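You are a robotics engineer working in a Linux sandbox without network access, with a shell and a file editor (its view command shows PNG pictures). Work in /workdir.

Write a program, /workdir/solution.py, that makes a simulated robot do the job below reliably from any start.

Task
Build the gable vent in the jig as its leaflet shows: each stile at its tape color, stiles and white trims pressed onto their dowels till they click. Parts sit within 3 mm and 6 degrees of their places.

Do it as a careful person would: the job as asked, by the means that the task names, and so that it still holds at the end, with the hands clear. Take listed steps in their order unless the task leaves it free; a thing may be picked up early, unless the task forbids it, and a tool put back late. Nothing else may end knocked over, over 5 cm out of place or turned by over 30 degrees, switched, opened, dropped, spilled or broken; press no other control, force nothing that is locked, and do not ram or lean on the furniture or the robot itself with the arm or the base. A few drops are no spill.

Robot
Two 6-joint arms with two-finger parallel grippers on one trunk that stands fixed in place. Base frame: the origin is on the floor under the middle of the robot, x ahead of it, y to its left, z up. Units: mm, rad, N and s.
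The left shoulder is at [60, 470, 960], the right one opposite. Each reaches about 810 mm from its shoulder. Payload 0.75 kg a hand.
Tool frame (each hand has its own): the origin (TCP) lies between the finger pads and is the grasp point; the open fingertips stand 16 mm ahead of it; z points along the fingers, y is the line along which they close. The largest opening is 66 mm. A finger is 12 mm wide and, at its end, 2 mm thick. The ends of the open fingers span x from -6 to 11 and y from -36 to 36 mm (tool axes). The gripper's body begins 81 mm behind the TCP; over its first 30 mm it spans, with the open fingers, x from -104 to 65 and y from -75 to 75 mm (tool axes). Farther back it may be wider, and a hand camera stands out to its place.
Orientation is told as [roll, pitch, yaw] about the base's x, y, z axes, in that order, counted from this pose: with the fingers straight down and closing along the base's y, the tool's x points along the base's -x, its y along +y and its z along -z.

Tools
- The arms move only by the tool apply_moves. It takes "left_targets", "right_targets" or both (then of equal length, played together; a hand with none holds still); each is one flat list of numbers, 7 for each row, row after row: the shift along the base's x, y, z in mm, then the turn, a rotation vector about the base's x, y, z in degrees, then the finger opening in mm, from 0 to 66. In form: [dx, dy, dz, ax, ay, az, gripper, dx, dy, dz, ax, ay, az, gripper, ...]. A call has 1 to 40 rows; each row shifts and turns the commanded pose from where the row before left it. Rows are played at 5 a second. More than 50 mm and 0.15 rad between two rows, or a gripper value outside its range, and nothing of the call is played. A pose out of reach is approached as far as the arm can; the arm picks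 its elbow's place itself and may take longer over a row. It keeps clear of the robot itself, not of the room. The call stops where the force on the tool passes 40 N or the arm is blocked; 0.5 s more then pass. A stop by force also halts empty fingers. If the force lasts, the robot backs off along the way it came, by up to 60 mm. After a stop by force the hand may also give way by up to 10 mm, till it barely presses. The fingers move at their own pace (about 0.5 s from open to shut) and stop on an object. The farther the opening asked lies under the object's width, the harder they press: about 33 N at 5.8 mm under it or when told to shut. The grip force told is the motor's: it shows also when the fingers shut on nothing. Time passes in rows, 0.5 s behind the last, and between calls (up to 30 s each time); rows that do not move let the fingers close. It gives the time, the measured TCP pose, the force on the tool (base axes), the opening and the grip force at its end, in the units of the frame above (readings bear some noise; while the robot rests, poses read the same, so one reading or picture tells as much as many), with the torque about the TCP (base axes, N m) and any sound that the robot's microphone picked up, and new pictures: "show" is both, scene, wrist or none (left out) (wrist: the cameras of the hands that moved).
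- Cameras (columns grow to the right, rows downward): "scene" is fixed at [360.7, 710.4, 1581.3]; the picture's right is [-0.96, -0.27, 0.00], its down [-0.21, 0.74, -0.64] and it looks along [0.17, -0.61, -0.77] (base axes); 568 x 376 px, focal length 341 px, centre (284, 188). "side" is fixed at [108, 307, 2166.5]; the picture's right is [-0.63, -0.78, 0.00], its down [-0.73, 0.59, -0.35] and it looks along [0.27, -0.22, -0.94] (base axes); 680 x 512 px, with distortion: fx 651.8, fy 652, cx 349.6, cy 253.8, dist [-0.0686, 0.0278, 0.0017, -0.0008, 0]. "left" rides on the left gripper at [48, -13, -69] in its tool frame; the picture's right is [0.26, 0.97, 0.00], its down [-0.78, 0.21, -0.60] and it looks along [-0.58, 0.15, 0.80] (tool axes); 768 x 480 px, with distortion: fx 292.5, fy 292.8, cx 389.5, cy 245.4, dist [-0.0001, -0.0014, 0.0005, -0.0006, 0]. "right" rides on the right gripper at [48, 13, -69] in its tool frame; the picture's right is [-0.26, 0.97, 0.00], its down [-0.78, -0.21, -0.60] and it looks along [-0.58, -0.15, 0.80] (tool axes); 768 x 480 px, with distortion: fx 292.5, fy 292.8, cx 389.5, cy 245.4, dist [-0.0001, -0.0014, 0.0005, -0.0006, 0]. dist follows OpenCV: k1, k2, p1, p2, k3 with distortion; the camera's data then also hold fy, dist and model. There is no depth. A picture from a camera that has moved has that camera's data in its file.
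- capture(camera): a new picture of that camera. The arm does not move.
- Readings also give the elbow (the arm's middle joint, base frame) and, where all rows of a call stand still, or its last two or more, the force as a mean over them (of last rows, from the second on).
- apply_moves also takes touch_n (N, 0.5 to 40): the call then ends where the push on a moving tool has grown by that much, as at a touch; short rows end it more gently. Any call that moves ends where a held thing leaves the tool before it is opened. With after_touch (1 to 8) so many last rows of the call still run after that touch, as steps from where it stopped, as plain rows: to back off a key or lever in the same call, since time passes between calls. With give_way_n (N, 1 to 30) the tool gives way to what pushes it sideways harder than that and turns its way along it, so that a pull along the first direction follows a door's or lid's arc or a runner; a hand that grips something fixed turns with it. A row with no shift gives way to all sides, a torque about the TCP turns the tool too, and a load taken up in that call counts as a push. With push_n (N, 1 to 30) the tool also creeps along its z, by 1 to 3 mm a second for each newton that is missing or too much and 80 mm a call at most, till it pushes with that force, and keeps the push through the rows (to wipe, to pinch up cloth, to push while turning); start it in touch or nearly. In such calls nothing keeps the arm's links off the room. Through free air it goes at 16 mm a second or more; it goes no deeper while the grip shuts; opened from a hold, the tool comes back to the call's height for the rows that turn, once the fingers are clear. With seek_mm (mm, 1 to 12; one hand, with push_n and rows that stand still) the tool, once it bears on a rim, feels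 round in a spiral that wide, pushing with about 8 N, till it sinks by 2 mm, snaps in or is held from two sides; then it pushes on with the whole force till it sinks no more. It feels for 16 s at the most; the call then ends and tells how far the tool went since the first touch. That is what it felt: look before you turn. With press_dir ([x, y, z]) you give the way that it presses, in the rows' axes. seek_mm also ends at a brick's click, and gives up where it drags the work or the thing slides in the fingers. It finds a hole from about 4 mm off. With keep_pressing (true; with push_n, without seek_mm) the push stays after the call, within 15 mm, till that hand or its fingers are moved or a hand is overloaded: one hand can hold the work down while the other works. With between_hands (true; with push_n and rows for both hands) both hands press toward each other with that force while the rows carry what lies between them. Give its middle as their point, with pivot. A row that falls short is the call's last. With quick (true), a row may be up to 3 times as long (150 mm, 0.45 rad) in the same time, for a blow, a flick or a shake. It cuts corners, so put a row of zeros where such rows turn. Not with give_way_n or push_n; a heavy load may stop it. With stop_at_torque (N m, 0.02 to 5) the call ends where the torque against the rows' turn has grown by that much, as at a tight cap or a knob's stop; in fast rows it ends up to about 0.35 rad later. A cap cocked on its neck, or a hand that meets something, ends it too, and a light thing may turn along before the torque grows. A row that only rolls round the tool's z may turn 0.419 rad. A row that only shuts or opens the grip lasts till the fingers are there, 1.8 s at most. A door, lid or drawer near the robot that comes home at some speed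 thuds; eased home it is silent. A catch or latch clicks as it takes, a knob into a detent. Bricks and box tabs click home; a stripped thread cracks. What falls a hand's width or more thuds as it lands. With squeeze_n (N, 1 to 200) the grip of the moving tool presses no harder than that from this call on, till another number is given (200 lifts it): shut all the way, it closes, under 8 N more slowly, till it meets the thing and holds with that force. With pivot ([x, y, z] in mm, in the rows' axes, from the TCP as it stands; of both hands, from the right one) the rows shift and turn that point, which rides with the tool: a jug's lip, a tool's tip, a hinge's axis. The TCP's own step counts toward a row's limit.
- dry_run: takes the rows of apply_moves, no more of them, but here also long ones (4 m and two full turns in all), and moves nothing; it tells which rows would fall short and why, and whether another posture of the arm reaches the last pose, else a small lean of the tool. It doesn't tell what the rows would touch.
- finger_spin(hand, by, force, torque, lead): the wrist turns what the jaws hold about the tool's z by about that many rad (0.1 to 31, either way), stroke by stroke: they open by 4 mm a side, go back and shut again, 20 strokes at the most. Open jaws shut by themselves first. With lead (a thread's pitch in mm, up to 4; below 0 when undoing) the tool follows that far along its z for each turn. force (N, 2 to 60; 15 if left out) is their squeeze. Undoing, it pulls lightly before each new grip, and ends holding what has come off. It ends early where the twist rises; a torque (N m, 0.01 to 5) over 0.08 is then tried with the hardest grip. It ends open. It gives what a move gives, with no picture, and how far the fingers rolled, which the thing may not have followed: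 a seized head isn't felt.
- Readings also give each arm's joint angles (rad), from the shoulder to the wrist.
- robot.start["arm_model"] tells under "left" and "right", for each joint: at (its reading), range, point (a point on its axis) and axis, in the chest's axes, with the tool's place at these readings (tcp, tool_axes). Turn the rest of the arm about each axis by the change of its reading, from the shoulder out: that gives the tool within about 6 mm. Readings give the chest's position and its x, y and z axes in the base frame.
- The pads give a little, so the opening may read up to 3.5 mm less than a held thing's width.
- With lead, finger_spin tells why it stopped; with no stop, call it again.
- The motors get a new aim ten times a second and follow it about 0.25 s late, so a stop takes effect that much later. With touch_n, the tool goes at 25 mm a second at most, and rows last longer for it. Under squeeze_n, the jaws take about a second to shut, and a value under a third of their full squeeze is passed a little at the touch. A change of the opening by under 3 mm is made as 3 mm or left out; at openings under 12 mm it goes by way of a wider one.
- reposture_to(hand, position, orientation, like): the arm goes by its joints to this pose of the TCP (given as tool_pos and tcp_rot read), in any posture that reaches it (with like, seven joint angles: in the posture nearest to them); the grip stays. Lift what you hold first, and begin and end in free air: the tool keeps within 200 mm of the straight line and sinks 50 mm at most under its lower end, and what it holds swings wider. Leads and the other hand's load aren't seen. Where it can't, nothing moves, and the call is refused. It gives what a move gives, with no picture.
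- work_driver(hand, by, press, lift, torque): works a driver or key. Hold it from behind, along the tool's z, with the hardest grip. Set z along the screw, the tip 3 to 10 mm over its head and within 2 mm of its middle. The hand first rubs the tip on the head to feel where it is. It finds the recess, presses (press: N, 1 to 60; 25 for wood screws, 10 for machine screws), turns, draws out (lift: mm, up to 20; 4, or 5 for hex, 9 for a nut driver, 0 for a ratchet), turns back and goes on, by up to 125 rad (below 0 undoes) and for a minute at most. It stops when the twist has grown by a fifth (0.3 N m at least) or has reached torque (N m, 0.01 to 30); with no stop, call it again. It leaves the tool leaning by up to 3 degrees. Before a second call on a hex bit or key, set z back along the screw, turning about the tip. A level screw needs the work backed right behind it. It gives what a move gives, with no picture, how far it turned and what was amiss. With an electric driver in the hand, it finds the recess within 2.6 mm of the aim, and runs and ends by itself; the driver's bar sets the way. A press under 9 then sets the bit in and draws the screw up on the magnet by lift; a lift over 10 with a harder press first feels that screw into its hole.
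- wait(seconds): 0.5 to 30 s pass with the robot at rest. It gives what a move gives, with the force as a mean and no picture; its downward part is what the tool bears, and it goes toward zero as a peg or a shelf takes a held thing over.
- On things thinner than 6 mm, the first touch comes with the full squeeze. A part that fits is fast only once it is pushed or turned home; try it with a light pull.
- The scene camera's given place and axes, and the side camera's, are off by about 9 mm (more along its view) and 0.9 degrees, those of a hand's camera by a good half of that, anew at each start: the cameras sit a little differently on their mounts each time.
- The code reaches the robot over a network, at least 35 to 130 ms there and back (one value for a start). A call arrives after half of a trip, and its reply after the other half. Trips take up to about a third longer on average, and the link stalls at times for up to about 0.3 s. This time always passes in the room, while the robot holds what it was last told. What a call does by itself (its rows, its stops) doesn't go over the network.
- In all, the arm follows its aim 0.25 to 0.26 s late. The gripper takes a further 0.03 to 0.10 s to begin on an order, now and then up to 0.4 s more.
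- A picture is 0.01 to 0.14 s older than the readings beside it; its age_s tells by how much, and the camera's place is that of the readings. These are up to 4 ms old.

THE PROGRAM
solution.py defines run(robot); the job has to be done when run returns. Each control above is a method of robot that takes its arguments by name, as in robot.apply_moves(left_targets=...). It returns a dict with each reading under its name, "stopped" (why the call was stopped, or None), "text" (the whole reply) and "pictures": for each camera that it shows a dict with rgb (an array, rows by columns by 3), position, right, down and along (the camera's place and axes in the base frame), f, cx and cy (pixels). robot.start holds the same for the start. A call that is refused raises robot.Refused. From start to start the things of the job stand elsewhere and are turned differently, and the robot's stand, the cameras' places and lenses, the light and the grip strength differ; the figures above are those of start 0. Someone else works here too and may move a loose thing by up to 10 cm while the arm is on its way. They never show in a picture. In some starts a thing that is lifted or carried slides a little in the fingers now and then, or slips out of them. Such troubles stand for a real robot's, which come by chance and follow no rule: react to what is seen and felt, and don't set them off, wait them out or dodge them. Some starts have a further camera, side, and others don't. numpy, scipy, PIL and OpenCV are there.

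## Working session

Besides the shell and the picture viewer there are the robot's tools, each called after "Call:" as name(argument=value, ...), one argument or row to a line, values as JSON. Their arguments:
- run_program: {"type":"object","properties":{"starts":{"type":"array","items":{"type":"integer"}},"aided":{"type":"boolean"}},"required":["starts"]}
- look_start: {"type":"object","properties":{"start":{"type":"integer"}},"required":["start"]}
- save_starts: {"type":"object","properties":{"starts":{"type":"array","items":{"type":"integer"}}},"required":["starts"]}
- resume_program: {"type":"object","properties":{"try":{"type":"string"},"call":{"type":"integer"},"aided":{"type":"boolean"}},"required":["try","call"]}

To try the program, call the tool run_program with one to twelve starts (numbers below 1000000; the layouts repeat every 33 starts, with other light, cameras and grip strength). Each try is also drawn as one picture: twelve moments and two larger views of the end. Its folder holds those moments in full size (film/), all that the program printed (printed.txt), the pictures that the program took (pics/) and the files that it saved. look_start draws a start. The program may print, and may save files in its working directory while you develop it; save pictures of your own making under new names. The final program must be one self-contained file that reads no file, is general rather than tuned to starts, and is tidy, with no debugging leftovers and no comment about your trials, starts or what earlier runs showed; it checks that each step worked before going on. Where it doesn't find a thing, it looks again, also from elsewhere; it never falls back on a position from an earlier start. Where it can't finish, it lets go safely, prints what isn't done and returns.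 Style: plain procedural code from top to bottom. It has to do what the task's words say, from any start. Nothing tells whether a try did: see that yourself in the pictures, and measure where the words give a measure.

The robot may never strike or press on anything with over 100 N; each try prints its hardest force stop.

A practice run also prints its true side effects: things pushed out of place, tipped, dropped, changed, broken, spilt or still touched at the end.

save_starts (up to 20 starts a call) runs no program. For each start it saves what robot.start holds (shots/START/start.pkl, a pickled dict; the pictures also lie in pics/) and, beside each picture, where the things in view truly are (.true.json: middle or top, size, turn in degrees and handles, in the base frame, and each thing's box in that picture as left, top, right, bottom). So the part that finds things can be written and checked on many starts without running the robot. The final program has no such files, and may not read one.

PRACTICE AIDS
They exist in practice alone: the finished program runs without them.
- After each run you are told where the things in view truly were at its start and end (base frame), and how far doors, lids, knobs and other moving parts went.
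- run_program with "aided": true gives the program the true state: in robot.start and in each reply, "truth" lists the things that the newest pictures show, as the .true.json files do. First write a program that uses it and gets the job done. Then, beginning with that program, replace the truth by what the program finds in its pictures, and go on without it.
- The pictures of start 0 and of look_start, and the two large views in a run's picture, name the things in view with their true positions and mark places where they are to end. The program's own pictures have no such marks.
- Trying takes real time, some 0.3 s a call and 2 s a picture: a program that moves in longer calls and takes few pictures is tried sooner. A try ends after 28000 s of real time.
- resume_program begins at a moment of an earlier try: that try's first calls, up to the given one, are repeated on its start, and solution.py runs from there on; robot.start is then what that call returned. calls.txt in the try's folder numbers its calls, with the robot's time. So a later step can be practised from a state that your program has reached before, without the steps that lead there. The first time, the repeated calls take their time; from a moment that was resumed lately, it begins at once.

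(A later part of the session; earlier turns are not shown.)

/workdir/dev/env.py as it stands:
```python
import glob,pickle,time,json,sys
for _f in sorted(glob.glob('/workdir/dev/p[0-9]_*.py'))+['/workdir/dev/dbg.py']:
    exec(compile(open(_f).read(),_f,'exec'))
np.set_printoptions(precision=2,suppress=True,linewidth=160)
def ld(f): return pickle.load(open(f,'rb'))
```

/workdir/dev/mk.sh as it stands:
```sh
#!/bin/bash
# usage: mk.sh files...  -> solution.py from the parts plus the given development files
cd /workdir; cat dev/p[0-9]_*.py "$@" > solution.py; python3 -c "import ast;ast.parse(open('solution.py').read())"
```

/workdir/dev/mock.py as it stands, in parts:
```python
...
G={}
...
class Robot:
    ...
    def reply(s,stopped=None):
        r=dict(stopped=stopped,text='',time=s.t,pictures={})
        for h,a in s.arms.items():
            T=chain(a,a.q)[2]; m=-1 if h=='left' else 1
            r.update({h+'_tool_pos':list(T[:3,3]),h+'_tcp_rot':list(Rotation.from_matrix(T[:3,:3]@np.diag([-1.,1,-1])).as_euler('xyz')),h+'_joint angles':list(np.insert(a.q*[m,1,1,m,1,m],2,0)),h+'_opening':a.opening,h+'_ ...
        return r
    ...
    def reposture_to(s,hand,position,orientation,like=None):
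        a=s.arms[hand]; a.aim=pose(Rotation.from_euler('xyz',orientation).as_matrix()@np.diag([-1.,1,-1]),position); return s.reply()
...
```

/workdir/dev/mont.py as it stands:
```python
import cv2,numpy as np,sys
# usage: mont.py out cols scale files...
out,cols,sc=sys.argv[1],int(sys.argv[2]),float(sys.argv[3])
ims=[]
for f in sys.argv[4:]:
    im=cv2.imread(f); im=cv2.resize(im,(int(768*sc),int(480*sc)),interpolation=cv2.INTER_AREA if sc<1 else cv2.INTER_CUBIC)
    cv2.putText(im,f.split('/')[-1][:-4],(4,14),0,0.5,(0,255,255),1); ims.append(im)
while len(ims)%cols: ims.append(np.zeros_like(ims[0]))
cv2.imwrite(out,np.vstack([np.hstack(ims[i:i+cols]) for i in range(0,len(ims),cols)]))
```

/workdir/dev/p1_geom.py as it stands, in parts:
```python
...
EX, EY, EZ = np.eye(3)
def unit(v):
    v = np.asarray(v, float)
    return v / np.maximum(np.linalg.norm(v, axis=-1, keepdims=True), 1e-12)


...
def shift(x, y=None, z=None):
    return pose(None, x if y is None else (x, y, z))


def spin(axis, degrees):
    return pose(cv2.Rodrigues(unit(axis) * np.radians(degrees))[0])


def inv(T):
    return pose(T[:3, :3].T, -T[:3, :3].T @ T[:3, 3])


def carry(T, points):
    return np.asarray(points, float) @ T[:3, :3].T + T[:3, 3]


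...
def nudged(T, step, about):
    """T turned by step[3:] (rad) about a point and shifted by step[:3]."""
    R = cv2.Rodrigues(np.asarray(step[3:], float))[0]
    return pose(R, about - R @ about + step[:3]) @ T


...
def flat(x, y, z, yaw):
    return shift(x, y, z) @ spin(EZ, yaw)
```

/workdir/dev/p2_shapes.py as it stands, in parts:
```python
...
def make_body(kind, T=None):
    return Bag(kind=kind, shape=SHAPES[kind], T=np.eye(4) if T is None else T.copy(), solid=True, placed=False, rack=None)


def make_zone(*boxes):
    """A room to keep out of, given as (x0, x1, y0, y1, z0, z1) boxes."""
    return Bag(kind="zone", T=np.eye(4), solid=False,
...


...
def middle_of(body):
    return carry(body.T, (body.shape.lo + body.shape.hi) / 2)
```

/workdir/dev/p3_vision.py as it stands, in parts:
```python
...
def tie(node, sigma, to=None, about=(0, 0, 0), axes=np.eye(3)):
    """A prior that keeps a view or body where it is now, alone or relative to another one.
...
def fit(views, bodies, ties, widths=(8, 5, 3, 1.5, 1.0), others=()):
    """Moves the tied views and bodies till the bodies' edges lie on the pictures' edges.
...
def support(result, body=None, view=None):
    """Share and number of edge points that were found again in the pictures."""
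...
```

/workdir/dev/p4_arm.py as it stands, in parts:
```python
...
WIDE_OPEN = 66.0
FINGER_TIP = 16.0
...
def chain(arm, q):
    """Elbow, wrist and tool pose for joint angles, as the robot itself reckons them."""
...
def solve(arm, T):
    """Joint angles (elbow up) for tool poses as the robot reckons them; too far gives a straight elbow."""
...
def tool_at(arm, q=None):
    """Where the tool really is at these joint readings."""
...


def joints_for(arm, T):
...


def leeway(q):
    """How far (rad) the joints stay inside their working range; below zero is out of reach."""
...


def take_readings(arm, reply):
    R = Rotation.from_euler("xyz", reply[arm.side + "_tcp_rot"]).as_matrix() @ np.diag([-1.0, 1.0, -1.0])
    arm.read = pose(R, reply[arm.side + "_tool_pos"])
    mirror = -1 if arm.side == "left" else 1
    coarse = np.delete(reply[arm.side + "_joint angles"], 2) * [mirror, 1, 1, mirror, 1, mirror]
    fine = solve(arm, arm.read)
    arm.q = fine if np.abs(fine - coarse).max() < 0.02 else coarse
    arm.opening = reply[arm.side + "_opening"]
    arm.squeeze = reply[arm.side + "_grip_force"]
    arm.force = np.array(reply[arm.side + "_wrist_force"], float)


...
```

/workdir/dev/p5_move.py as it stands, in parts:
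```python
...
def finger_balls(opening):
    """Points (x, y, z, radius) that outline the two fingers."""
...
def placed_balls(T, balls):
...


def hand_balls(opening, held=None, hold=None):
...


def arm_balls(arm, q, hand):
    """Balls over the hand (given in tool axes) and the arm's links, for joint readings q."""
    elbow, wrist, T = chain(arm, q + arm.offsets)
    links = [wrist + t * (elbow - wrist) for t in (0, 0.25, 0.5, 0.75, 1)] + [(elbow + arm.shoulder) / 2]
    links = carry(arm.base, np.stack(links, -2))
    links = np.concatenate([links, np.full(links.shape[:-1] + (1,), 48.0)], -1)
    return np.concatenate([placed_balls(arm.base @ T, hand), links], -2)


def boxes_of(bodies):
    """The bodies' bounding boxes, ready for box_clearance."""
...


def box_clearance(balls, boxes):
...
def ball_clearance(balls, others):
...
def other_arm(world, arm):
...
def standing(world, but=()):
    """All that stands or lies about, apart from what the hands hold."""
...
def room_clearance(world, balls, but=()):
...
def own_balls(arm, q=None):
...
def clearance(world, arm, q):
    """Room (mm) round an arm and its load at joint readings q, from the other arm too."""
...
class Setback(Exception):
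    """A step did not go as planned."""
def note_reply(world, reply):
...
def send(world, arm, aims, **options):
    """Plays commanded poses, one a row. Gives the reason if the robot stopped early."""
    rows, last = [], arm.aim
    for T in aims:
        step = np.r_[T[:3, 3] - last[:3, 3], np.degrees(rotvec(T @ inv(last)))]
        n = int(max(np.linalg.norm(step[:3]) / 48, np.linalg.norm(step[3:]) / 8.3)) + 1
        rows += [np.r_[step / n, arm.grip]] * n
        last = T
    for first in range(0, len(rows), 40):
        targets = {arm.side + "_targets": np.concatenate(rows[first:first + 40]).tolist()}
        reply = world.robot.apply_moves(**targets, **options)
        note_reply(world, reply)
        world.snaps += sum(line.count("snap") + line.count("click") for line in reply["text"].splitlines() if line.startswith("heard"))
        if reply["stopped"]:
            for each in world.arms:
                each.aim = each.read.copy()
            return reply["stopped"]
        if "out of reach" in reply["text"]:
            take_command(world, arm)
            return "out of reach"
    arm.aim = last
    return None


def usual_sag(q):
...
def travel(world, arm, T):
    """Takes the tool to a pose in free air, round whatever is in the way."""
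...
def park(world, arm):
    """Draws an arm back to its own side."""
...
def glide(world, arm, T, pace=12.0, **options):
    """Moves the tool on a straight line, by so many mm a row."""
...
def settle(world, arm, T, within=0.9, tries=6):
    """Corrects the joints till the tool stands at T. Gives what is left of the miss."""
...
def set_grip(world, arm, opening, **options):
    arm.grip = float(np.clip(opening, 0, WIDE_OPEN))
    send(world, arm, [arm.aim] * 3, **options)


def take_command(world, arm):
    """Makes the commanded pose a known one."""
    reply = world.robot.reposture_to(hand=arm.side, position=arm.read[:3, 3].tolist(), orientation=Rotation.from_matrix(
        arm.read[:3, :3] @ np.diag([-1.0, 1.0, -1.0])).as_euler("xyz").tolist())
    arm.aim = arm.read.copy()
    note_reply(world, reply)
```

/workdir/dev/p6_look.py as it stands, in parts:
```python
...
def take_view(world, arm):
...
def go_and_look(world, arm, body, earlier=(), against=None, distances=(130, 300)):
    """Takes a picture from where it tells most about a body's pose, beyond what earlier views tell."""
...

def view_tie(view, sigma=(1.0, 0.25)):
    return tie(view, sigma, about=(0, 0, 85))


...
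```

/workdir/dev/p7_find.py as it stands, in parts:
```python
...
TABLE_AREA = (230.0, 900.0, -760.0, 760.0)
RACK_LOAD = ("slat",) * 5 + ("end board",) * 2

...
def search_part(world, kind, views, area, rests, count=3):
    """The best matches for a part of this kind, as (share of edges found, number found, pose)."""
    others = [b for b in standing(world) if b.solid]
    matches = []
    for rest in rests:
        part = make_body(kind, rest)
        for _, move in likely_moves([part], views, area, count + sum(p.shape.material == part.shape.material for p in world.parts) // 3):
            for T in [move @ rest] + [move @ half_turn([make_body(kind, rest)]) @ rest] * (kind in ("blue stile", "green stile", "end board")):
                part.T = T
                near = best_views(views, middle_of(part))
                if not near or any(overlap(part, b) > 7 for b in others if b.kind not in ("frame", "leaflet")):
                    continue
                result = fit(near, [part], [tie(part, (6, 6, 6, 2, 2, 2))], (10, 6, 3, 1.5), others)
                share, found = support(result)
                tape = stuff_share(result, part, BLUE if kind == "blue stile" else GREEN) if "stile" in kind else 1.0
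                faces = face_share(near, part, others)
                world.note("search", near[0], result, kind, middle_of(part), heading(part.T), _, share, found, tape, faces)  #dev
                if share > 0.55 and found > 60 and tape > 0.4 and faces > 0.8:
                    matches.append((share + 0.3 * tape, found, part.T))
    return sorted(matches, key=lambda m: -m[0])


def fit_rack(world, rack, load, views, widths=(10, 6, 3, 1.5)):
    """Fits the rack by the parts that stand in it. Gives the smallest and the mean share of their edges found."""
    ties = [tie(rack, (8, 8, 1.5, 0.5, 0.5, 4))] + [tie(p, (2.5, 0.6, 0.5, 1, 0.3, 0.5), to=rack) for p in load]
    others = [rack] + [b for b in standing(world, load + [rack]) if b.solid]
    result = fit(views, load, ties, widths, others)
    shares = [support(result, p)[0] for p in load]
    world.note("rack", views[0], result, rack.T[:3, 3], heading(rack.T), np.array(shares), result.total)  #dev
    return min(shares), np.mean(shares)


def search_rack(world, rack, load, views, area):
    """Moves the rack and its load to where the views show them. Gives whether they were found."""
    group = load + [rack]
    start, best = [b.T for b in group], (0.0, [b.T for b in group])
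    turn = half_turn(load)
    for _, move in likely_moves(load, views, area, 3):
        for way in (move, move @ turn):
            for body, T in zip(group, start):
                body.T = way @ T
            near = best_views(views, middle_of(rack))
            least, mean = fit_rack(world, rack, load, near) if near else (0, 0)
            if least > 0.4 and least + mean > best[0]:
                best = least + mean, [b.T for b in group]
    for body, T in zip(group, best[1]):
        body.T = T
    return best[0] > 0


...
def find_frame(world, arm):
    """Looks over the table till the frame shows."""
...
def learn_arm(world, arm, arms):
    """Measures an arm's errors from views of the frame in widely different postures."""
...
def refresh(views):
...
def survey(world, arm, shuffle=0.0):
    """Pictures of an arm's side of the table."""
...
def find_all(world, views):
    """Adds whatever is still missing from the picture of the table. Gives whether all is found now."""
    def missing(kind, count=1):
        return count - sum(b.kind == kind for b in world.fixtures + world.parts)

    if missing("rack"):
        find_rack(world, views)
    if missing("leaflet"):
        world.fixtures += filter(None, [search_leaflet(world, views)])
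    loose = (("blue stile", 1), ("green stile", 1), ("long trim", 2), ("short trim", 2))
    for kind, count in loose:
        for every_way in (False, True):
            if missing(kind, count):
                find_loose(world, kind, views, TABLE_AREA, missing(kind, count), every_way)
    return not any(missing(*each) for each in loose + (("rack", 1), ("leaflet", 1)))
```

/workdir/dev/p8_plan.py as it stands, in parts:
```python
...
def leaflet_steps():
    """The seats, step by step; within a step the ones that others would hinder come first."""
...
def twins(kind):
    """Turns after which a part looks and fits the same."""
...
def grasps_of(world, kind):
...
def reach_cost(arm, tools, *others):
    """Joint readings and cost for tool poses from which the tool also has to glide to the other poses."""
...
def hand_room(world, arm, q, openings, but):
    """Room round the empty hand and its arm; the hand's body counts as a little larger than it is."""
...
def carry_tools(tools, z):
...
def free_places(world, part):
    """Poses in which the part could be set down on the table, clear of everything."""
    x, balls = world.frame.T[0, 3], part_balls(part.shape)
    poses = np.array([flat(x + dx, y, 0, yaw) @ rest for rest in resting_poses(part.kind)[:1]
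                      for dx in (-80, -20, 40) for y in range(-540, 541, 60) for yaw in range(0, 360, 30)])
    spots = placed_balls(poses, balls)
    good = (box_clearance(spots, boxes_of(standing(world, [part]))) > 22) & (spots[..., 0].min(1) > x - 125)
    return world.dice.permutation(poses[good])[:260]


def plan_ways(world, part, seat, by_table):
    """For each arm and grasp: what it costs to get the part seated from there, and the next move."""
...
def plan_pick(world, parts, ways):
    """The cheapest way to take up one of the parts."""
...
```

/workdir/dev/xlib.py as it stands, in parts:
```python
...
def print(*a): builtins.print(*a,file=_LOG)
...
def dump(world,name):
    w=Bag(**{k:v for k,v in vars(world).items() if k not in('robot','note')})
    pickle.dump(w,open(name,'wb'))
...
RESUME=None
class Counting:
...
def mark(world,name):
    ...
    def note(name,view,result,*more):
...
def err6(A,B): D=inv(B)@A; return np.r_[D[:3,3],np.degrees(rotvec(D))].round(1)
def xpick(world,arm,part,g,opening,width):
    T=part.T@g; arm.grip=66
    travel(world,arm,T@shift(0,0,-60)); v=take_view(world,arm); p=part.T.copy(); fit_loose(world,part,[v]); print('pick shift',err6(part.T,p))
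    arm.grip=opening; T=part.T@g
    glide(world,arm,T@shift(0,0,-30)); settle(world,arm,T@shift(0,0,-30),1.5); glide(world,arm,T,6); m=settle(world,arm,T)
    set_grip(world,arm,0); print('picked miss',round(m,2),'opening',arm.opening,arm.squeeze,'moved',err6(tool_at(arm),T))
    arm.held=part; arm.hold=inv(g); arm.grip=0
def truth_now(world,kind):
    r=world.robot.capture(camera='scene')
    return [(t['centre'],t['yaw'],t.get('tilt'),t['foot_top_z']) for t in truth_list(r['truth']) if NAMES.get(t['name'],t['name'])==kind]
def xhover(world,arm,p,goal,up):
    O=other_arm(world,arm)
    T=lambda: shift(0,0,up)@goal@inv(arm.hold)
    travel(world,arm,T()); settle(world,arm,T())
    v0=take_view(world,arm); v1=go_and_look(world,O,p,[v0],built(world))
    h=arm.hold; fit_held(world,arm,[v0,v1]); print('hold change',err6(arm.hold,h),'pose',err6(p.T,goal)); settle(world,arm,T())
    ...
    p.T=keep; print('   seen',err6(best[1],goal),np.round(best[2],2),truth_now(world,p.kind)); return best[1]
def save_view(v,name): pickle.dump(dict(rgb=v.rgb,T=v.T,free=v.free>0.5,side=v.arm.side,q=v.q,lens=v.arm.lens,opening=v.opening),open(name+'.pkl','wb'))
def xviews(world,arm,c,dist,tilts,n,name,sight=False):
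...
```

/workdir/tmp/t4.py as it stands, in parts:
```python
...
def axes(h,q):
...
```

```bash
cd /workdir; python3 - <<'E'
p='/workdir/dev/p6_look.py'; s=open(p).read()
i=s.index("def view_tie(")
s=s[:i]+'''def view_tie(view):
    return tie(view, (1.4, 0.3), about=(0, 0, 85))


def built(world, but=None):
    return [world.frame] + [p for p in world.parts if p.placed and p is not but]


def fit_from(world, part, starts, views, prior, anchors=(), enough=0.7):
    """Fits a part from several first guesses and keeps the best. Gives the share of its edges found.

    With anchors, the views are corrected by what they show of those; without, the first view is taken as it is."""
    told, best = [v.T for v in views], None
    others = [b for b in standing(world, [part, *anchors]) if b.solid]
    for start in starts:
        part.T = start
        for view, T in zip(views, told):
            view.T = T
        ties = [tie(part, **prior)] + [view_tie(v) for v in views[not anchors:]]
        result = fit(views, [part, *anchors], ties, (10, 6, 4, 2.5, 1.5, 1), others)
        share, count = support(result, part)
        merit = share * min(1, count / 60) - result.strain / 400
        if best is None or merit > best[0]:
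            best = merit, part.T, [v.T for v in views]
            kept = result, share, count, result.strain  #dev
        if merit > enough:
            break
    part.T = best[1]
    for view, T in zip(views, best[2]):
        view.T = T
    for view in views:  #dev
        world.note("fit", view, kept[0], part.kind, view.arm.side, *support(kept[0], part, view), *kept[1:])  #dev
    return best[0]


def see_held(world, arm, views, anchors=()):
    """Measures how the part sits in the hand; it may have slid or turned between the pads."""
    part, tool, grasp = arm.held, tool_at(arm), inv(arm.hold)
    skew = 1.5 if arm.opening > 7 else 4.0
    prior = dict(sigma=(4, 2, 4, skew, 5, skew), about=grasp[:3, 3], axes=grasp[:3, :3])
    slides = [(0, 0, 0), (0, 0, 8), (0, 0, -8), (0, 8, 0), (10, 0, 0), (-10, 0, 0), (0, 8, 16), (0, 8, -16), (0, 16, 0), (0, 0, 26), (0, 0, -26)]
    starts = [tool @ shift(x, 0, z + 6) @ spin(EY, turn) @ shift(0, 0, -6) @ arm.hold for x, z, turn in slides]
    if fit_from(world, part, starts, views, prior, anchors, 0.62) < 0.42:
        part.T = tool @ arm.hold
        raise Setback("the %s is not seen in the hand" % part.kind)
    print("      hold change", err6(part.T, tool @ arm.hold))  #dev
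    arm.hold = inv(tool) @ part.T
'''
open(p,'w').write(s)
p='/workdir/dev/p5_move.py'; s=open(p).read()
i=s.index("def take_command(")
s=s[:i]+'''def take_command(world, arm):
    """Makes the commanded pose a known one that leaves the arm where it is."""
    arm.aim = chain(arm, arm.q + usual_sag(arm.q) + arm.sag)[2]
    angles = Rotation.from_matrix(arm.aim[:3, :3] @ np.diag([-1.0, 1.0, -1.0])).as_euler("xyz")
    note_reply(world, world.robot.reposture_to(hand=arm.side, position=arm.aim[:3, 3].tolist(),
                                               orientation=angles.tolist(), like=list(arm.joints)))
'''
s=s.replace('''            for each in world.arms:
                each.aim = each.read.copy()
''','''            arm.aim = arm.read.copy()
''')
s=s.replace('''    send(world, arm, [arm.aim] * 3, **options)''','''    send(world, arm, [arm.aim] * 3, **options)''')
open(p,'w').write(s)
p='/workdir/dev/p4_arm.py'; s=open(p).read()
s=s.replace('''    coarse = np.delete(reply[arm.side + "_joint angles"], 2)''','''    arm.joints = [float(a) for a in reply[arm.side + "_joint angles"]]
    coarse = np.delete(arm.joints, 2)''')
open(p,'w').write(s)
p='/workdir/dev/p7_find.py'; s=open(p).read()
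s=s.replace("    others = [rack] + [b for b in standing(world, load + [rack]) if b.solid]\n","    ties += [view_tie(v) for v in views[1:]]\n    others = [rack] + [b for b in standing(world, load + [rack]) if b.solid]\n")
s=s.replace('''    result = fit(views, load, ties, widths, others)
    shares = [support(result, p)[0] for p in load]
''','''    told = [v.T for v in views]
    result = fit(views, load, ties, widths, others)
    shares = [support(result, p)[0] for p in load]
''').replace('''    return min(shares), np.mean(shares)''','''    for view, T in zip(views, told):
        view.T = T
    return np.array(shares)''').replace('''            least, mean = fit_rack(world, rack, load, near) if near else (0, 0)
            if least > 0.4 and least + mean > best[0]:
                best = least + mean, [b.T for b in group]''','''            shares = fit_rack(world, rack, load, near) if near else np.zeros(1)
            if shares.min() > 0.4 and shares.min() + shares.mean() > best[0]:
                best = shares.min() + shares.mean(), [b.T for b in group]''')
open(p,'w').write(s)
E
cat > dev/p9_handle.py <<'E'


# ---------------------------------------------------------------- taking, passing and setting down

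def holder(world, part):
    return next((arm for arm in world.arms if arm.held is part), None)


def grasp_in_hand(world, arm):
    """The planned grasp that is nearest to how the part sits in the hand."""
    grasps, now = grasps_of(world, arm.held.kind), inv(arm.hold)
    return int(np.argmin(np.linalg.norm(grasps.T[:, :3, 3] - now[:3, 3], axis=1)
                         + 50 * np.linalg.norm(grasps.T[:, :3, :3] - now[:3, :3], axis=(1, 2))))


def best_opening(world, arm, part, tool, width, widest=12):
    """The opening that leaves the fingers most room between the part and its neighbours."""
    gaps = np.arange(3.0, widest + 1)
    openings = np.minimum(width + 2 * gaps, WIDE_OPEN)
    others = boxes_of(standing(world, [part]))
    room = [box_clearance(placed_balls(tool, finger_balls(opening)), others) for opening in openings]
    return openings[np.argmax(np.minimum(gaps, np.array(room) + 1.5) + 0.01 * gaps)]


def close_on(world, arm, part, grasp, width):
    set_grip(world, arm, 0)
    print("      closed", arm.side, round(arm.opening, 1), "of", width, "squeeze", arm.squeeze)  #dev
    if not width - 4 < arm.opening < width + 2.5:
        set_grip(world, arm, width + 16)
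        raise Setback("the fingers did not close on the %s" % part.kind)
    arm.held, arm.hold, arm.width = part, inv(grasp), width
    part.T = tool_at(arm) @ arm.hold


def let_go(world, arm, up=0.0):
    """Opens the hand and draws it back."""
    part, arm.held = arm.held, None
    set_grip(world, arm, best_opening(world, arm, part, tool_at(arm), arm.width, 8))
    glide(world, arm, shift(0, 0, up) @ tool_at(arm) @ shift(0, 0, -BACK_OFF), 8)


def see_resting(world, part, views):
    """Checks that a part still rests where it was thought to, and measures it there."""
    start = part.T
    if part.rack is not None:
        load = [part] + [p for p in world.parts if p.rack is part.rack and p is not part]
        starts = [(b, b.T) for b in load + [part.rack]]
        seen = fit_rack(world, part.rack, load, views, (10, 6, 3, 1.5, 1))[0] > 0.55
    else:
        starts = [(part, start)]
        prior = dict(sigma=(6, 6, 2, 1.5, 1.5, 3), axes=start[:3, :3].T)
        seen = fit_from(world, part, [start], views, prior) > 0.5
    print("      resting", part.kind, err6(part.T, start), seen)  #dev
    if not seen:
        for body, T in starts:
            body.T = T
        part.astray = True
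        raise Setback("the %s is no longer where it was" % part.kind)


def pick_up(world, plan):
    arm, part, grasps = plan.arm, plan.part, grasps_of(world, plan.part.kind)
    grasp, width = grasps.T[plan.grasp], grasps.width[plan.grasp]

    def tool():
        return shift(middle_of(part)) @ spin(EZ, plan.skew) @ shift(-middle_of(part)) @ part.T @ grasp

    arm.grip = WIDE_OPEN
    side_view = go_and_look(world, arm, part, distances=(150, 280))
    see_resting(world, part, [side_view])
    travel(world, arm, shift(0, 0, 42) @ tool() @ shift(0, 0, -15))
    see_resting(world, part, [take_view(world, arm), side_view])
    arm.grip = WIDE_OPEN if abs(plan.skew) > 1 else best_opening(world, arm, part, tool(), width)
    glide(world, arm, shift(0, 0, 33) @ tool() @ shift(0, 0, -5))
    settle(world, arm, shift(0, 0, 33) @ tool() @ shift(0, 0, -5), 1.5, 4)
    part.astray = True
    glide(world, arm, tool(), 6)
    if settle(world, arm, tool(), 1.3, 3) > 4:
        raise Setback("the hand does not get round the %s" % part.kind)
    close_on(world, arm, part, grasp, width)
    part.rack, part.astray = None, False
    glide(world, arm, shift(0, 0, 42) @ tool_at(arm), 5)


def passing_pose(world, giver, taker, grasp, opening):
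    """A pose of the held part at which the other hand can take it with this grasp, or None."""
    part, passes = giver.held, grasps_of(world, giver.held.kind).passes
    poses, best = passes.poses, None
    for spread in (1.0, 0.5, 0.0):
        given, taken = poses @ inv(giver.hold), poses @ grasp
        q1, cost1 = reach_cost(giver, given, given @ shift(0, 0, -BACK_OFF))
        q2, cost2 = reach_cost(taker, taken, taken @ shift(0, 0, -BACK_OFF - 20))
        lever = (carry(np.eye(4), poses[:, :3, 3]) - given[:, :3, 3])[:, :2]
        cost = cost1 + cost2 + (poses[:, 2, 3] - 880) / 150 + np.linalg.norm(lever, axis=1) / 100
        good = []
        for k in np.argsort(cost)[:min(25, np.isfinite(cost).sum())]:
            balls1, balls2 = own_balls(giver, q1[k]), arm_balls(taker, q2[k], hand_balls(opening))
            links = min(ball_clearance(balls1[-6:], balls2), ball_clearance(balls2[-6:], balls1))
            if min(room_clearance(world, np.vstack([balls1, balls2])) - 15, links) > 15 and poses[k, 0, 3] > world.frame.T[0, 3] - 110:
                good.append(poses[k])
        if not good:
            return best
        best = good[0]
        poses = np.array([best] + [nudged(T, spread * world.dice.normal(0, (25, 25, 25, 0.25, 0.25, 0.25)), T[:3, 3])
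                                   for T in good[:4] for _ in range(80)])
    return best


def pass_over(world, giver, index):
    part, taker, grasps = giver.held, other_arm(world, giver), grasps_of(world, giver.held.kind)
    grasp, width = grasps.T[index], grasps.width[index]
    opening = min(width + 22, WIDE_OPEN)
    place = passing_pose(world, giver, taker, grasp, opening)
    if place is None:
        raise Setback("no room to pass the %s over" % part.kind)
    travel(world, giver, place @ inv(giver.hold))
    taker.grip = WIDE_OPEN
    own_view = take_view(world, giver)
    side_view = go_and_look(world, taker, part, [own_view], distances=(140, 260))
    see_held(world, giver, [side_view, own_view])
    taker.grip = max(opening, 45)
    travel(world, taker, part.T @ grasp @ shift(0, 0, -BACK_OFF - 20))
    see_held(world, giver, [take_view(world, taker), side_view, take_view(world, giver)])
    target = part.T @ grasp
    if ball_clearance(placed_balls(target, hand_balls(opening)), placed_balls(tool_at(giver), hand_balls(giver.opening))) < 3:
        raise Setback("the hands would meet")
    taker.grip = opening
    glide(world, taker, target @ shift(0, 0, -34))
    settle(world, taker, target @ shift(0, 0, -34), 2.0, 3)
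    glide(world, taker, target, 7)
    settle(world, taker, target, 1.2, 4)
    close_on(world, taker, part, grasp, width)
    let_go(world, giver)
    glide(world, giver, tool_at(giver) @ shift(0, 0, -20))


def set_down(world, arm, place):
    part = arm.held
    travel(world, arm, shift(0, 0, 35) @ place @ inv(arm.hold))
    own_view = take_view(world, arm)
    see_held(world, arm, [own_view, go_and_look(world, other_arm(world, arm), part, [own_view], distances=(150, 450))])
    glide(world, arm, shift(0, 0, 8) @ place @ inv(arm.hold), 6)
    settle(world, arm, shift(0, 0, 8) @ place @ inv(arm.hold), 1.5, 4)
    glide(world, arm, shift(0, 0, -1.5) @ place @ inv(arm.hold), 3, learn=0)
    part.T, arm.hold = place, inv(tool_at(arm)) @ place
    let_go(world, arm, 20)


# ---------------------------------------------------------------- putting parts in

STIFFNESS = np.array([80.0, 170.0, 150.0, 30.0, 60.0, 10.0]) * 1000
FEELING_ROUND = ((0, 0), (0, 0), (1.3, 0), (-1.3, 0), (0, 1.3), (0, -1.3))


def offsets_from(place, part):
    """How far the two ends of a part are from where they belong, in the seat's axes."""
    ends = np.array([(-0.7, 0, 0), (0.7, 0, 0)]) * part.shape.hi
    return carry(inv(place) @ part.T, ends) - ends


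def sink(world, arm, place, rim, goal):
    """Lowers the held part along the seat's axis till it is at the goal height or goes no farther."""
    def tool(height):
        return place @ shift(0, 0, height) @ inv(arm.hold)

    def height():
        return (tool_at(arm)[:3, 3] - tool(0)[:3, 3]) @ place[:3, 2]

    stalls = 0
    while height() > goal + 1 and stalls < 3:
        before = height()
        stride = 6 if before > rim - 6 else 12
        glide(world, arm, tool(max(goal, before - stride) - 2.5 * stalls), 3, learn=0)
        if height() > rim - 4:
            arm.sag += 0.5 * (joints_for(arm, tool(height())) - arm.q)
        stalls = stalls + 1 if before - height() < 1.2 else 0
        print("      sink", offsets_from(place, arm.held).round(1).ravel(), "force", arm.force)  #dev


def put_in(world, arm, seat, twin, release):
    """Guides the held part into its seat and lets go of it there."""
    part, observer, place, rim = arm.held, other_arm(world, arm), world.frame.T @ seat.T, seat.depth
    arm.hold = arm.hold @ inv(twin)

    def tool(height, aside=(0, 0)):
        return place @ shift(*aside, height) @ inv(arm.hold)

    def look():
        see_held(world, arm, [take_view(world, arm), take_view(world, observer)], built(world))
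        print("      seen at", offsets_from(place, part).round(1).ravel())  #dev

    travel(world, arm, tool(rim + 24))
    settle(world, arm, tool(rim + 24), 2.0, 2)
    arm.claims = list(joints_for(arm, np.array([tool(rim), tool(release), tool(release) @ shift(0, 0, -BACK_OFF)])))
    observer.grip = WIDE_OPEN
    own_view = take_view(world, arm)
    see_held(world, arm, [own_view, go_and_look(world, observer, part, [own_view], built(world))], built(world))
    for aside in FEELING_ROUND:
        if leeway(joints_for(arm, tool(release))) < -0.04:
            break
        glide(world, arm, tool(rim + 5), 5)
        settle(world, arm, tool(rim + 5), 1.2, 3)
        look()
        settle(world, arm, tool(rim + 3, aside), 0.8, 6)
        sink(world, arm, place @ shift(*aside, 0), rim, max(release, rim - 18))
        look()
        if offsets_from(place, part)[:, 2].max() < max(release + 4, rim - 11):
            sink(world, arm, place, rim, release)
            seat.part, part.astray = part, True
            let_go(world, arm)
            return
        glide(world, arm, place @ shift(0, 0, 14) @ inv(place) @ tool_at(arm), 4, learn=0)
    raise Setback("the %s does not go in" % part.kind)


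def pushing_pose(world, part, point, way):
    """The arm and tool pose that best put shut fingertips on a point, to push along `way`."""
    count, best = 1500, (np.inf, None, None)
    z = unit(way + world.dice.normal(0, 0.55, (count, 3)))
    x = unit(np.cross(world.dice.normal(size=(count, 3)), z))
    tools = np.tile(np.eye(4), (count, 1, 1))
    tools[:, :3, :3] = np.stack([x, np.cross(z, x), z], -1)
    tools[:, :3, 3] = point - FINGER_TIP * z - way * (5 * np.abs(x @ way))[:, None]
    for arm in world.arms:
        q, cost = reach_cost(arm, tools, shift(-30 * way) @ tools, shift(12 * way) @ tools)
        cost += 6 * (1 - z @ way) + 2 * np.abs(x @ way) + 0.25 * np.abs(q - arm.q).max(1)
        rows = np.flatnonzero(np.isfinite(cost) & (z @ way > 0.45))
        rows = rows[hand_room(world, arm, q[rows], np.zeros(len(rows)), [part]) > 1.5]
        if len(rows) and cost[rows].min() < best[0]:
            best = cost[rows].min(), arm, tools[rows[np.argmin(cost[rows])]]
    if best[1] is None:
        raise Setback("the %s cannot be reached for pressing" % part.kind)
    return best[1:]


def bear_down(world, arm, way, force, free):
    """Builds up a push along `way` without side force. Ends early at a click."""
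    snaps, asked = world.snaps, np.zeros(3)
    for level in np.minimum(np.arange(5.0, force + 15, 5), force):
        tip = carry_tools(tool_at(arm, arm.q + 1e-4 * np.eye(7, 6)), FINGER_TIP)
        felt = free - arm.force
        more = level * way - felt
        more = 0.6 * more + 0.4 * (more @ way) * way
        joints = solve(arm, arm.aim) + 1e4 * (tip[:6] - tip[6]) @ (more * min(1, 8 / np.linalg.norm(more))) / STIFFNESS
        stopped = send(world, arm, [chain(arm, joints)[2]] + [chain(arm, joints)[2]] * 2)
        world.log.append(("press", arm.side, arm.q, solve(arm, arm.aim), arm.force))  #dev
        print("      press", level, (free - arm.force).round(0), carry_tools(tool_at(arm), 16).round(1))  #dev
        if stopped or world.snaps > snaps or np.linalg.norm(np.cross(tip[6] - arm.spot, way)) > 7:
            return


def push(world, seat, x, force):
    """Pushes on the part's top, so far along it, towards its seat."""
    part, place = seat.part, world.frame.T @ seat.T
    y = {"blue stile": -3, "green stile": 3}.get(part.kind, 0)
    point, way = carry(part.T, (x, y, part.shape.hi[2])), -place[:3, 2]
    arm, tool = pushing_pose(world, part, point, way)
    arm.grip = 0
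    travel(world, arm, shift(-26 * way) @ tool)
    glide(world, arm, shift(-5 * way) @ tool, 7)
    settle(world, arm, shift(-5 * way) @ tool, 1.2, 4)
    free = arm.force
    glide(world, arm, shift((offsets_from(place, part)[:, 2].mean() + 1) * way) @ tool, 3, learn=0)
    arm.spot = carry_tools(tool_at(arm), FINGER_TIP)
    bear_down(world, arm, way, force, free)
    glide(world, arm, shift(-30 * way) @ tool, 6, learn=0)
    arm.grip = WIDE_OPEN


def see_seated(world, seat, arms):
    """Measures a part that was let go in its seat. Gives the offsets of its ends."""
    part, place = seat.part, world.frame.T @ seat.T
    last, part.T, views = part.T, place, []
    for arm in arms:
        arm.grip = WIDE_OPEN
        views.append(go_and_look(world, arm, part, views, built(world, part), (120, 260)))
    starts = [place, last] + [place @ shift(0, 0, h) for h in np.arange(6, seat.depth + 1, 7)]
    if fit_from(world, part, starts, views, dict(sigma=(2, 2, 4, 3, 3, 1.5)), built(world, part), 0.75) < 0.42:
        raise Setback("the %s is not seen in its seat" % part.kind)
    print("      seated at", offsets_from(place, part).round(1).ravel())  #dev
    return offsets_from(place, part)


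def drive_home(world, seat, snaps):
    """Pushes a part that is in its seat till it is all the way down and, if it is one that clicks, has clicked."""
    part = seat.part
    reach = {"end board": 55, "slat": 45, "short trim": 30}.get(part.kind, 65)
    for attempt, force in enumerate((26, 32, 36, 44, 44, 0) if seat.clicks else (6, 10, 14, 18, 0)):
        offsets = see_seated(world, seat, world.arms)
        heights = offsets[:, 2]
        if np.abs(offsets[:, :2]).max() > (3.0 if seat.clicks else 6.0) or heights.max() > seat.depth - 2:
            break
        if heights.max() < 1.6 and (not seat.clicks or world.snaps > snaps):
            part.T, part.placed, part.astray = world.frame.T @ seat.T, True, False
            return
        if force:
            end = np.sign(heights[1] - heights[0]) if np.ptp(heights) > 1.5 else (0, 1, -1)[attempt % 3]
            push(world, seat, end * reach, force)
    raise Setback("the %s is not home" % part.kind)


# ---------------------------------------------------------------- the job

def next_move(world, seat):
    """Does the next thing that brings a part towards the seat."""
    parts = [p for p in world.parts if p.kind == seat.kind and not p.placed]
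    arm = next((a for a in world.arms if a.held is not None), None)
    for by_table in (False, True):
        ways = plan_ways(world, arm.held if arm else parts[0], seat, by_table)
        if arm is None:
            plan = plan_pick(world, parts, ways)
        else:
            a, index = world.arms.index(arm), grasp_in_hand(world, arm)
            plan = Bag(cost=ways.cost[a, index], arm=arm, grasp=index)
        if plan.cost < 11:
            break
    if not np.isfinite(plan.cost):
        raise Setback("no way found for the %s" % seat.kind)
    print("  plan", seat.kind, plan.arm.side, gtxt(grasps_of(world, seat.kind), plan.grasp), round(plan.cost, 1), "pick" if arm is None else ways.move[a, index])  #dev
    world.trying = [(plan.arm, plan.grasp)]
    if arm is None:
        pick_up(world, plan)
    elif ways.move[a, index] == "pass":
        world.trying = [(other_arm(world, arm), ways.choice[a, index])]
        pass_over(world, arm, ways.choice[a, index])
    elif ways.move[a, index] == "set down":
        set_down(world, arm, ways.places[ways.choice[a, index]])
    else:
        snaps = world.snaps
        put_in(world, arm, seat, twins(seat.kind)[ways.seating[a].twin[index]], ways.seating[a].height[index])
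        arm.claims = []
        drive_home(world, seat, snaps)


def get_to_know(world):
    """Finds the frame, measures both arms against it and finds all the parts."""
    left, right = world.arms
    stand = make_zone((-400, 180, -620, 620, 500, 875), *[(-10, 130, y - 70, y + 70, 800, 1010) for y in (-470, 470)])
    world.fixtures = [stand, make_zone((230, 1000, -800, 800, 700, 830), (640, 1000, -450, 450, 700, 1020))]
    for arm in world.arms:
        take_command(world, arm)
    park(world, right)
    if not (find_frame(world, left) or find_frame(world, right)):
        raise Setback("the frame was not found")
    x, y = world.frame.T[:2, 3]
    unknown = make_zone((230, 1000, -800, 800, 700, 810), (x + 170, 1000, y - 400, y + 400, 700, 880), (x + 215, 1000, y - 400, y + 400, 700, 1020))
    world.fixtures = [stand, world.frame, unknown]
    views = []
    for count, arm in enumerate(world.arms):
        park(world, other_arm(world, arm))
        views += learn_arm(world, arm, world.arms[:count + 1]) + survey(world, arm)
    for _ in range(3):
        refresh(views)
        if find_all(world, views):
            break
        views += survey(world, left, 1.0) + survey(world, right, 1.0)
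    if any(b.kind == "leaflet" for b in world.fixtures):
        world.fixtures = [b for b in world.fixtures if b is not unknown]
E
sed -i 's/placed=False, rack=None)/placed=False,\n               astray=False, rack=None)/' dev/p2_shapes.py
cat > dev/x6.py <<'E'
def gtxt(G,g):
    T=G.T[g]; tip=carry(T,(0,0,8)); return f"w{G.width[g]:.0f}x{tip[0]:.0f}a{np.degrees(np.arctan2(T[0,2],-T[2,2])):.0f}"
def seats(): return [(s.kind,s.T) for st in leaflet_steps() for s in st]
def main(world):
    if not RESUME:
        world.frame=make_body('frame',flat(500,0,740,-90)); world.parts=[]; world.grasps={}; world.steps=leaflet_steps()
        get_to_know(world); mark(world,'known')
    for k,seat in enumerate([s for st in world.steps for s in st]):
        if seat.part is not None and seat.part.placed: continue
        while seat.part is None or not seat.part.placed: next_move(world,seat)
        mark(world,f'seat{k}')
E
python3 - <<'E'
p='/workdir/dev/xlib.py'; s=open(p).read()
i=s.index("def xpick("); j=s.index("def truth_now(")
s=s[:i]+s[j:]
i=s.index("def xhover("); j=s.index("def save_view(")
s=s[:i]+s[j:]
s=s.replace("w=Bag(**{k:v for k,v in vars(world).items() if k not in('robot','note')})","w=Bag(**{k:v for k,v in vars(world).items() if k not in('robot','note')}); w.grasps={}")
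open(p,'w').write(s)
E
dev/mk.sh dev/xlib.py dev/x6.py; python3 dev/mock.py 7 a 2>&1 | tail; sed -n '/MARK known/,$p' tmp/mock7/log.txt | cut -c1-150 | head -60
```

```text
                                                     ~~~~~~~~~^^^^^^^^^^^^
  File "/workdir/solution.py", line 1938, in next_move
    put_in(world, arm, seat, twins(seat.kind)[ways.seating[a].twin[index]], ways.seating[a].height[index])
    ~~~~~~^^^^^^^^^^^^^^^^^^^^^^^^^^^^^^^^^^^^^^^^^^^^^^^^^^^^^^^^^^^^^^^^^^^^^^^^^^^^^^^^^^^^^^^^^^^^^^^^
  File "/workdir/solution.py", line 1800, in put_in
    travel(world, arm, tool(rim + 24))
    ~~~~~~^^^^^^^^^^^^^^^^^^^^^^^^^^^^
  File "/workdir/solution.py", line 805, in travel
    raise Setback("no free way")
<run_path>.Setback: no free way
MARK known 57
  plan green stile left w22x-19a10 2.2 pick
   74 fit green stile left 0.85 417 0.85 417 0.02
      resting green stile [ 0.1 -0.1 -0.1  0.2  0.1  0.1] True
   75 fit green stile left 0.88 246 0.86 663 0.18
   76 fit green stile left 0.85 417 0.86 663 0.18
      resting green stile [ 0.1  0.1 -0.3  0.1 -0.1  0. ] True
      closed left 21.2 of 22.0 squeeze 33
  plan green stile left w22x-19a10 2.2 seat
```

```bash
cd /workdir; cat > tmp/t27.py <<'E'
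exec(open('/workdir/dev/env.py').read())
W=ld('/workdir/tmp/mock7/world.pkl'); L,R=W.arms; seat=W.steps[0][0]
T=W.frame.T@seat.T@shift(0,0,38)@inv(L.hold); g=joints_for(L,T); q=np.linspace(L.q,g,12)
print(L.q,g,R.q); print(clearance(W,L,q)); print(room_clearance(W,own_balls(L,q))); print([b.kind for b in W.fixtures])
E
python3 tmp/t27.py; grep -n "leaflet" tmp/mock7/log.txt
```

```text
[-0.43  0.49  1.73  0.14  0.75 -0.57] [-0.71  1.08  0.58 -0.11  1.35  0.86] [ 0.25 -0.25  1.85 -0.    1.5   0.  ]
[ 20.26   0.91  -5.61  -3.79 -13.   -15.35  -7.45  -0.95  -2.15  -2.21  -1.1    0.39]
[ 20.26   0.91  -5.61  -3.79 -13.   -15.35  -7.45  -0.95  -2.15  -2.21  -1.1    0.39]
['zone', 'frame', 'rack', 'leaflet']
49:   49 leaflet [606.25 -71.69 740.14] -95.55 37.27 0.96 465
```

```bash
cd /workdir; sed -i 's|+ \[(elbow + arm.shoulder) / 2\]|+ [0.75 * elbow + 0.25 * arm.shoulder]|' dev/p5_move.py; dev/mk.sh dev/xlib.py dev/x6.py; python3 dev/mock.py 7 a 2>&1 | tail -5; sed -n '/MARK known/,$p' tmp/mock7/log.txt | grep -v " fit " | cut -c1-150 | head -60
```

```text
    drive_home(world, seat, snaps)
    ~~~~~~~~~~^^^^^^^^^^^^^^^^^^^^
  File "/workdir/solution.py", line 1907, in drive_home
    raise Setback("the %s is not home" % part.kind)
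<run_path>.Setback: the green stile is not home
MARK known 59
  plan green stile left w22x2a20 0.8 pick
      resting green stile [-0.  -0.1 -0.   0.  -0.   0. ] True
      resting green stile [ 0.3  0.1 -0.3  0.  -0.1  0. ] True
      closed left 21.2 of 22.0 squeeze 33
  plan green stile left w22x2a20 0.8 seat
      hold change [-0.8 -1.5  1.5 -2.4  0.6  0.1]
      hold change [ 0.5  1.8 -0.2  2.3 -0.5 -0.2]
      seen at [ 0.1  3.4 19.4  0.1  3.1 21.3]
      sink [-0.5  0.2 11.2 -0.5  0.2 11.4] force [0. 0. 0.]
      sink [ 0.2 -0.2  5.3  0.2  0.3  5.7] force [0. 0. 0.]
      sink [ 0.3 -0.8  1.3  0.3 -1.   1.1] force [0. 0. 0.]
      hold change [-0.3 -1.   0.1 -1.2  0.1  0.1]
      seen at [ 0.  -1.9  1.6 -0.  -1.9  1.1]
      seated at [ 0.1  3.8  1.2  0.  -0.1  0.3]
```

```bash
cd /workdir; sed -n '/MARK known/,$p' tmp/mock7/log.txt | grep " fit " | tail -8; python3 dev/mont.py tmp/a.jpg 3 0.8 $(ls tmp/mock7/v*_fit.jpg | tail -8 | sed -n '1,4p;7,8p')
```

```text
   71 fit green stile left 0.78 115 0.76 272 4.26
   72 fit green stile right 0.74 157 0.76 272 4.26
   73 fit green stile left 0.91 134 0.89 321 3.41
   74 fit green stile right 0.87 187 0.89 321 3.41
   75 fit green stile left 0.83 123 0.84 300 1.7
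   76 fit green stile right 0.85 177 0.84 300 1.7
   77 fit green stile left 0.29 150 0.45 378 5.09
   78 fit green stile right 0.69 228 0.45 378 5.09
```

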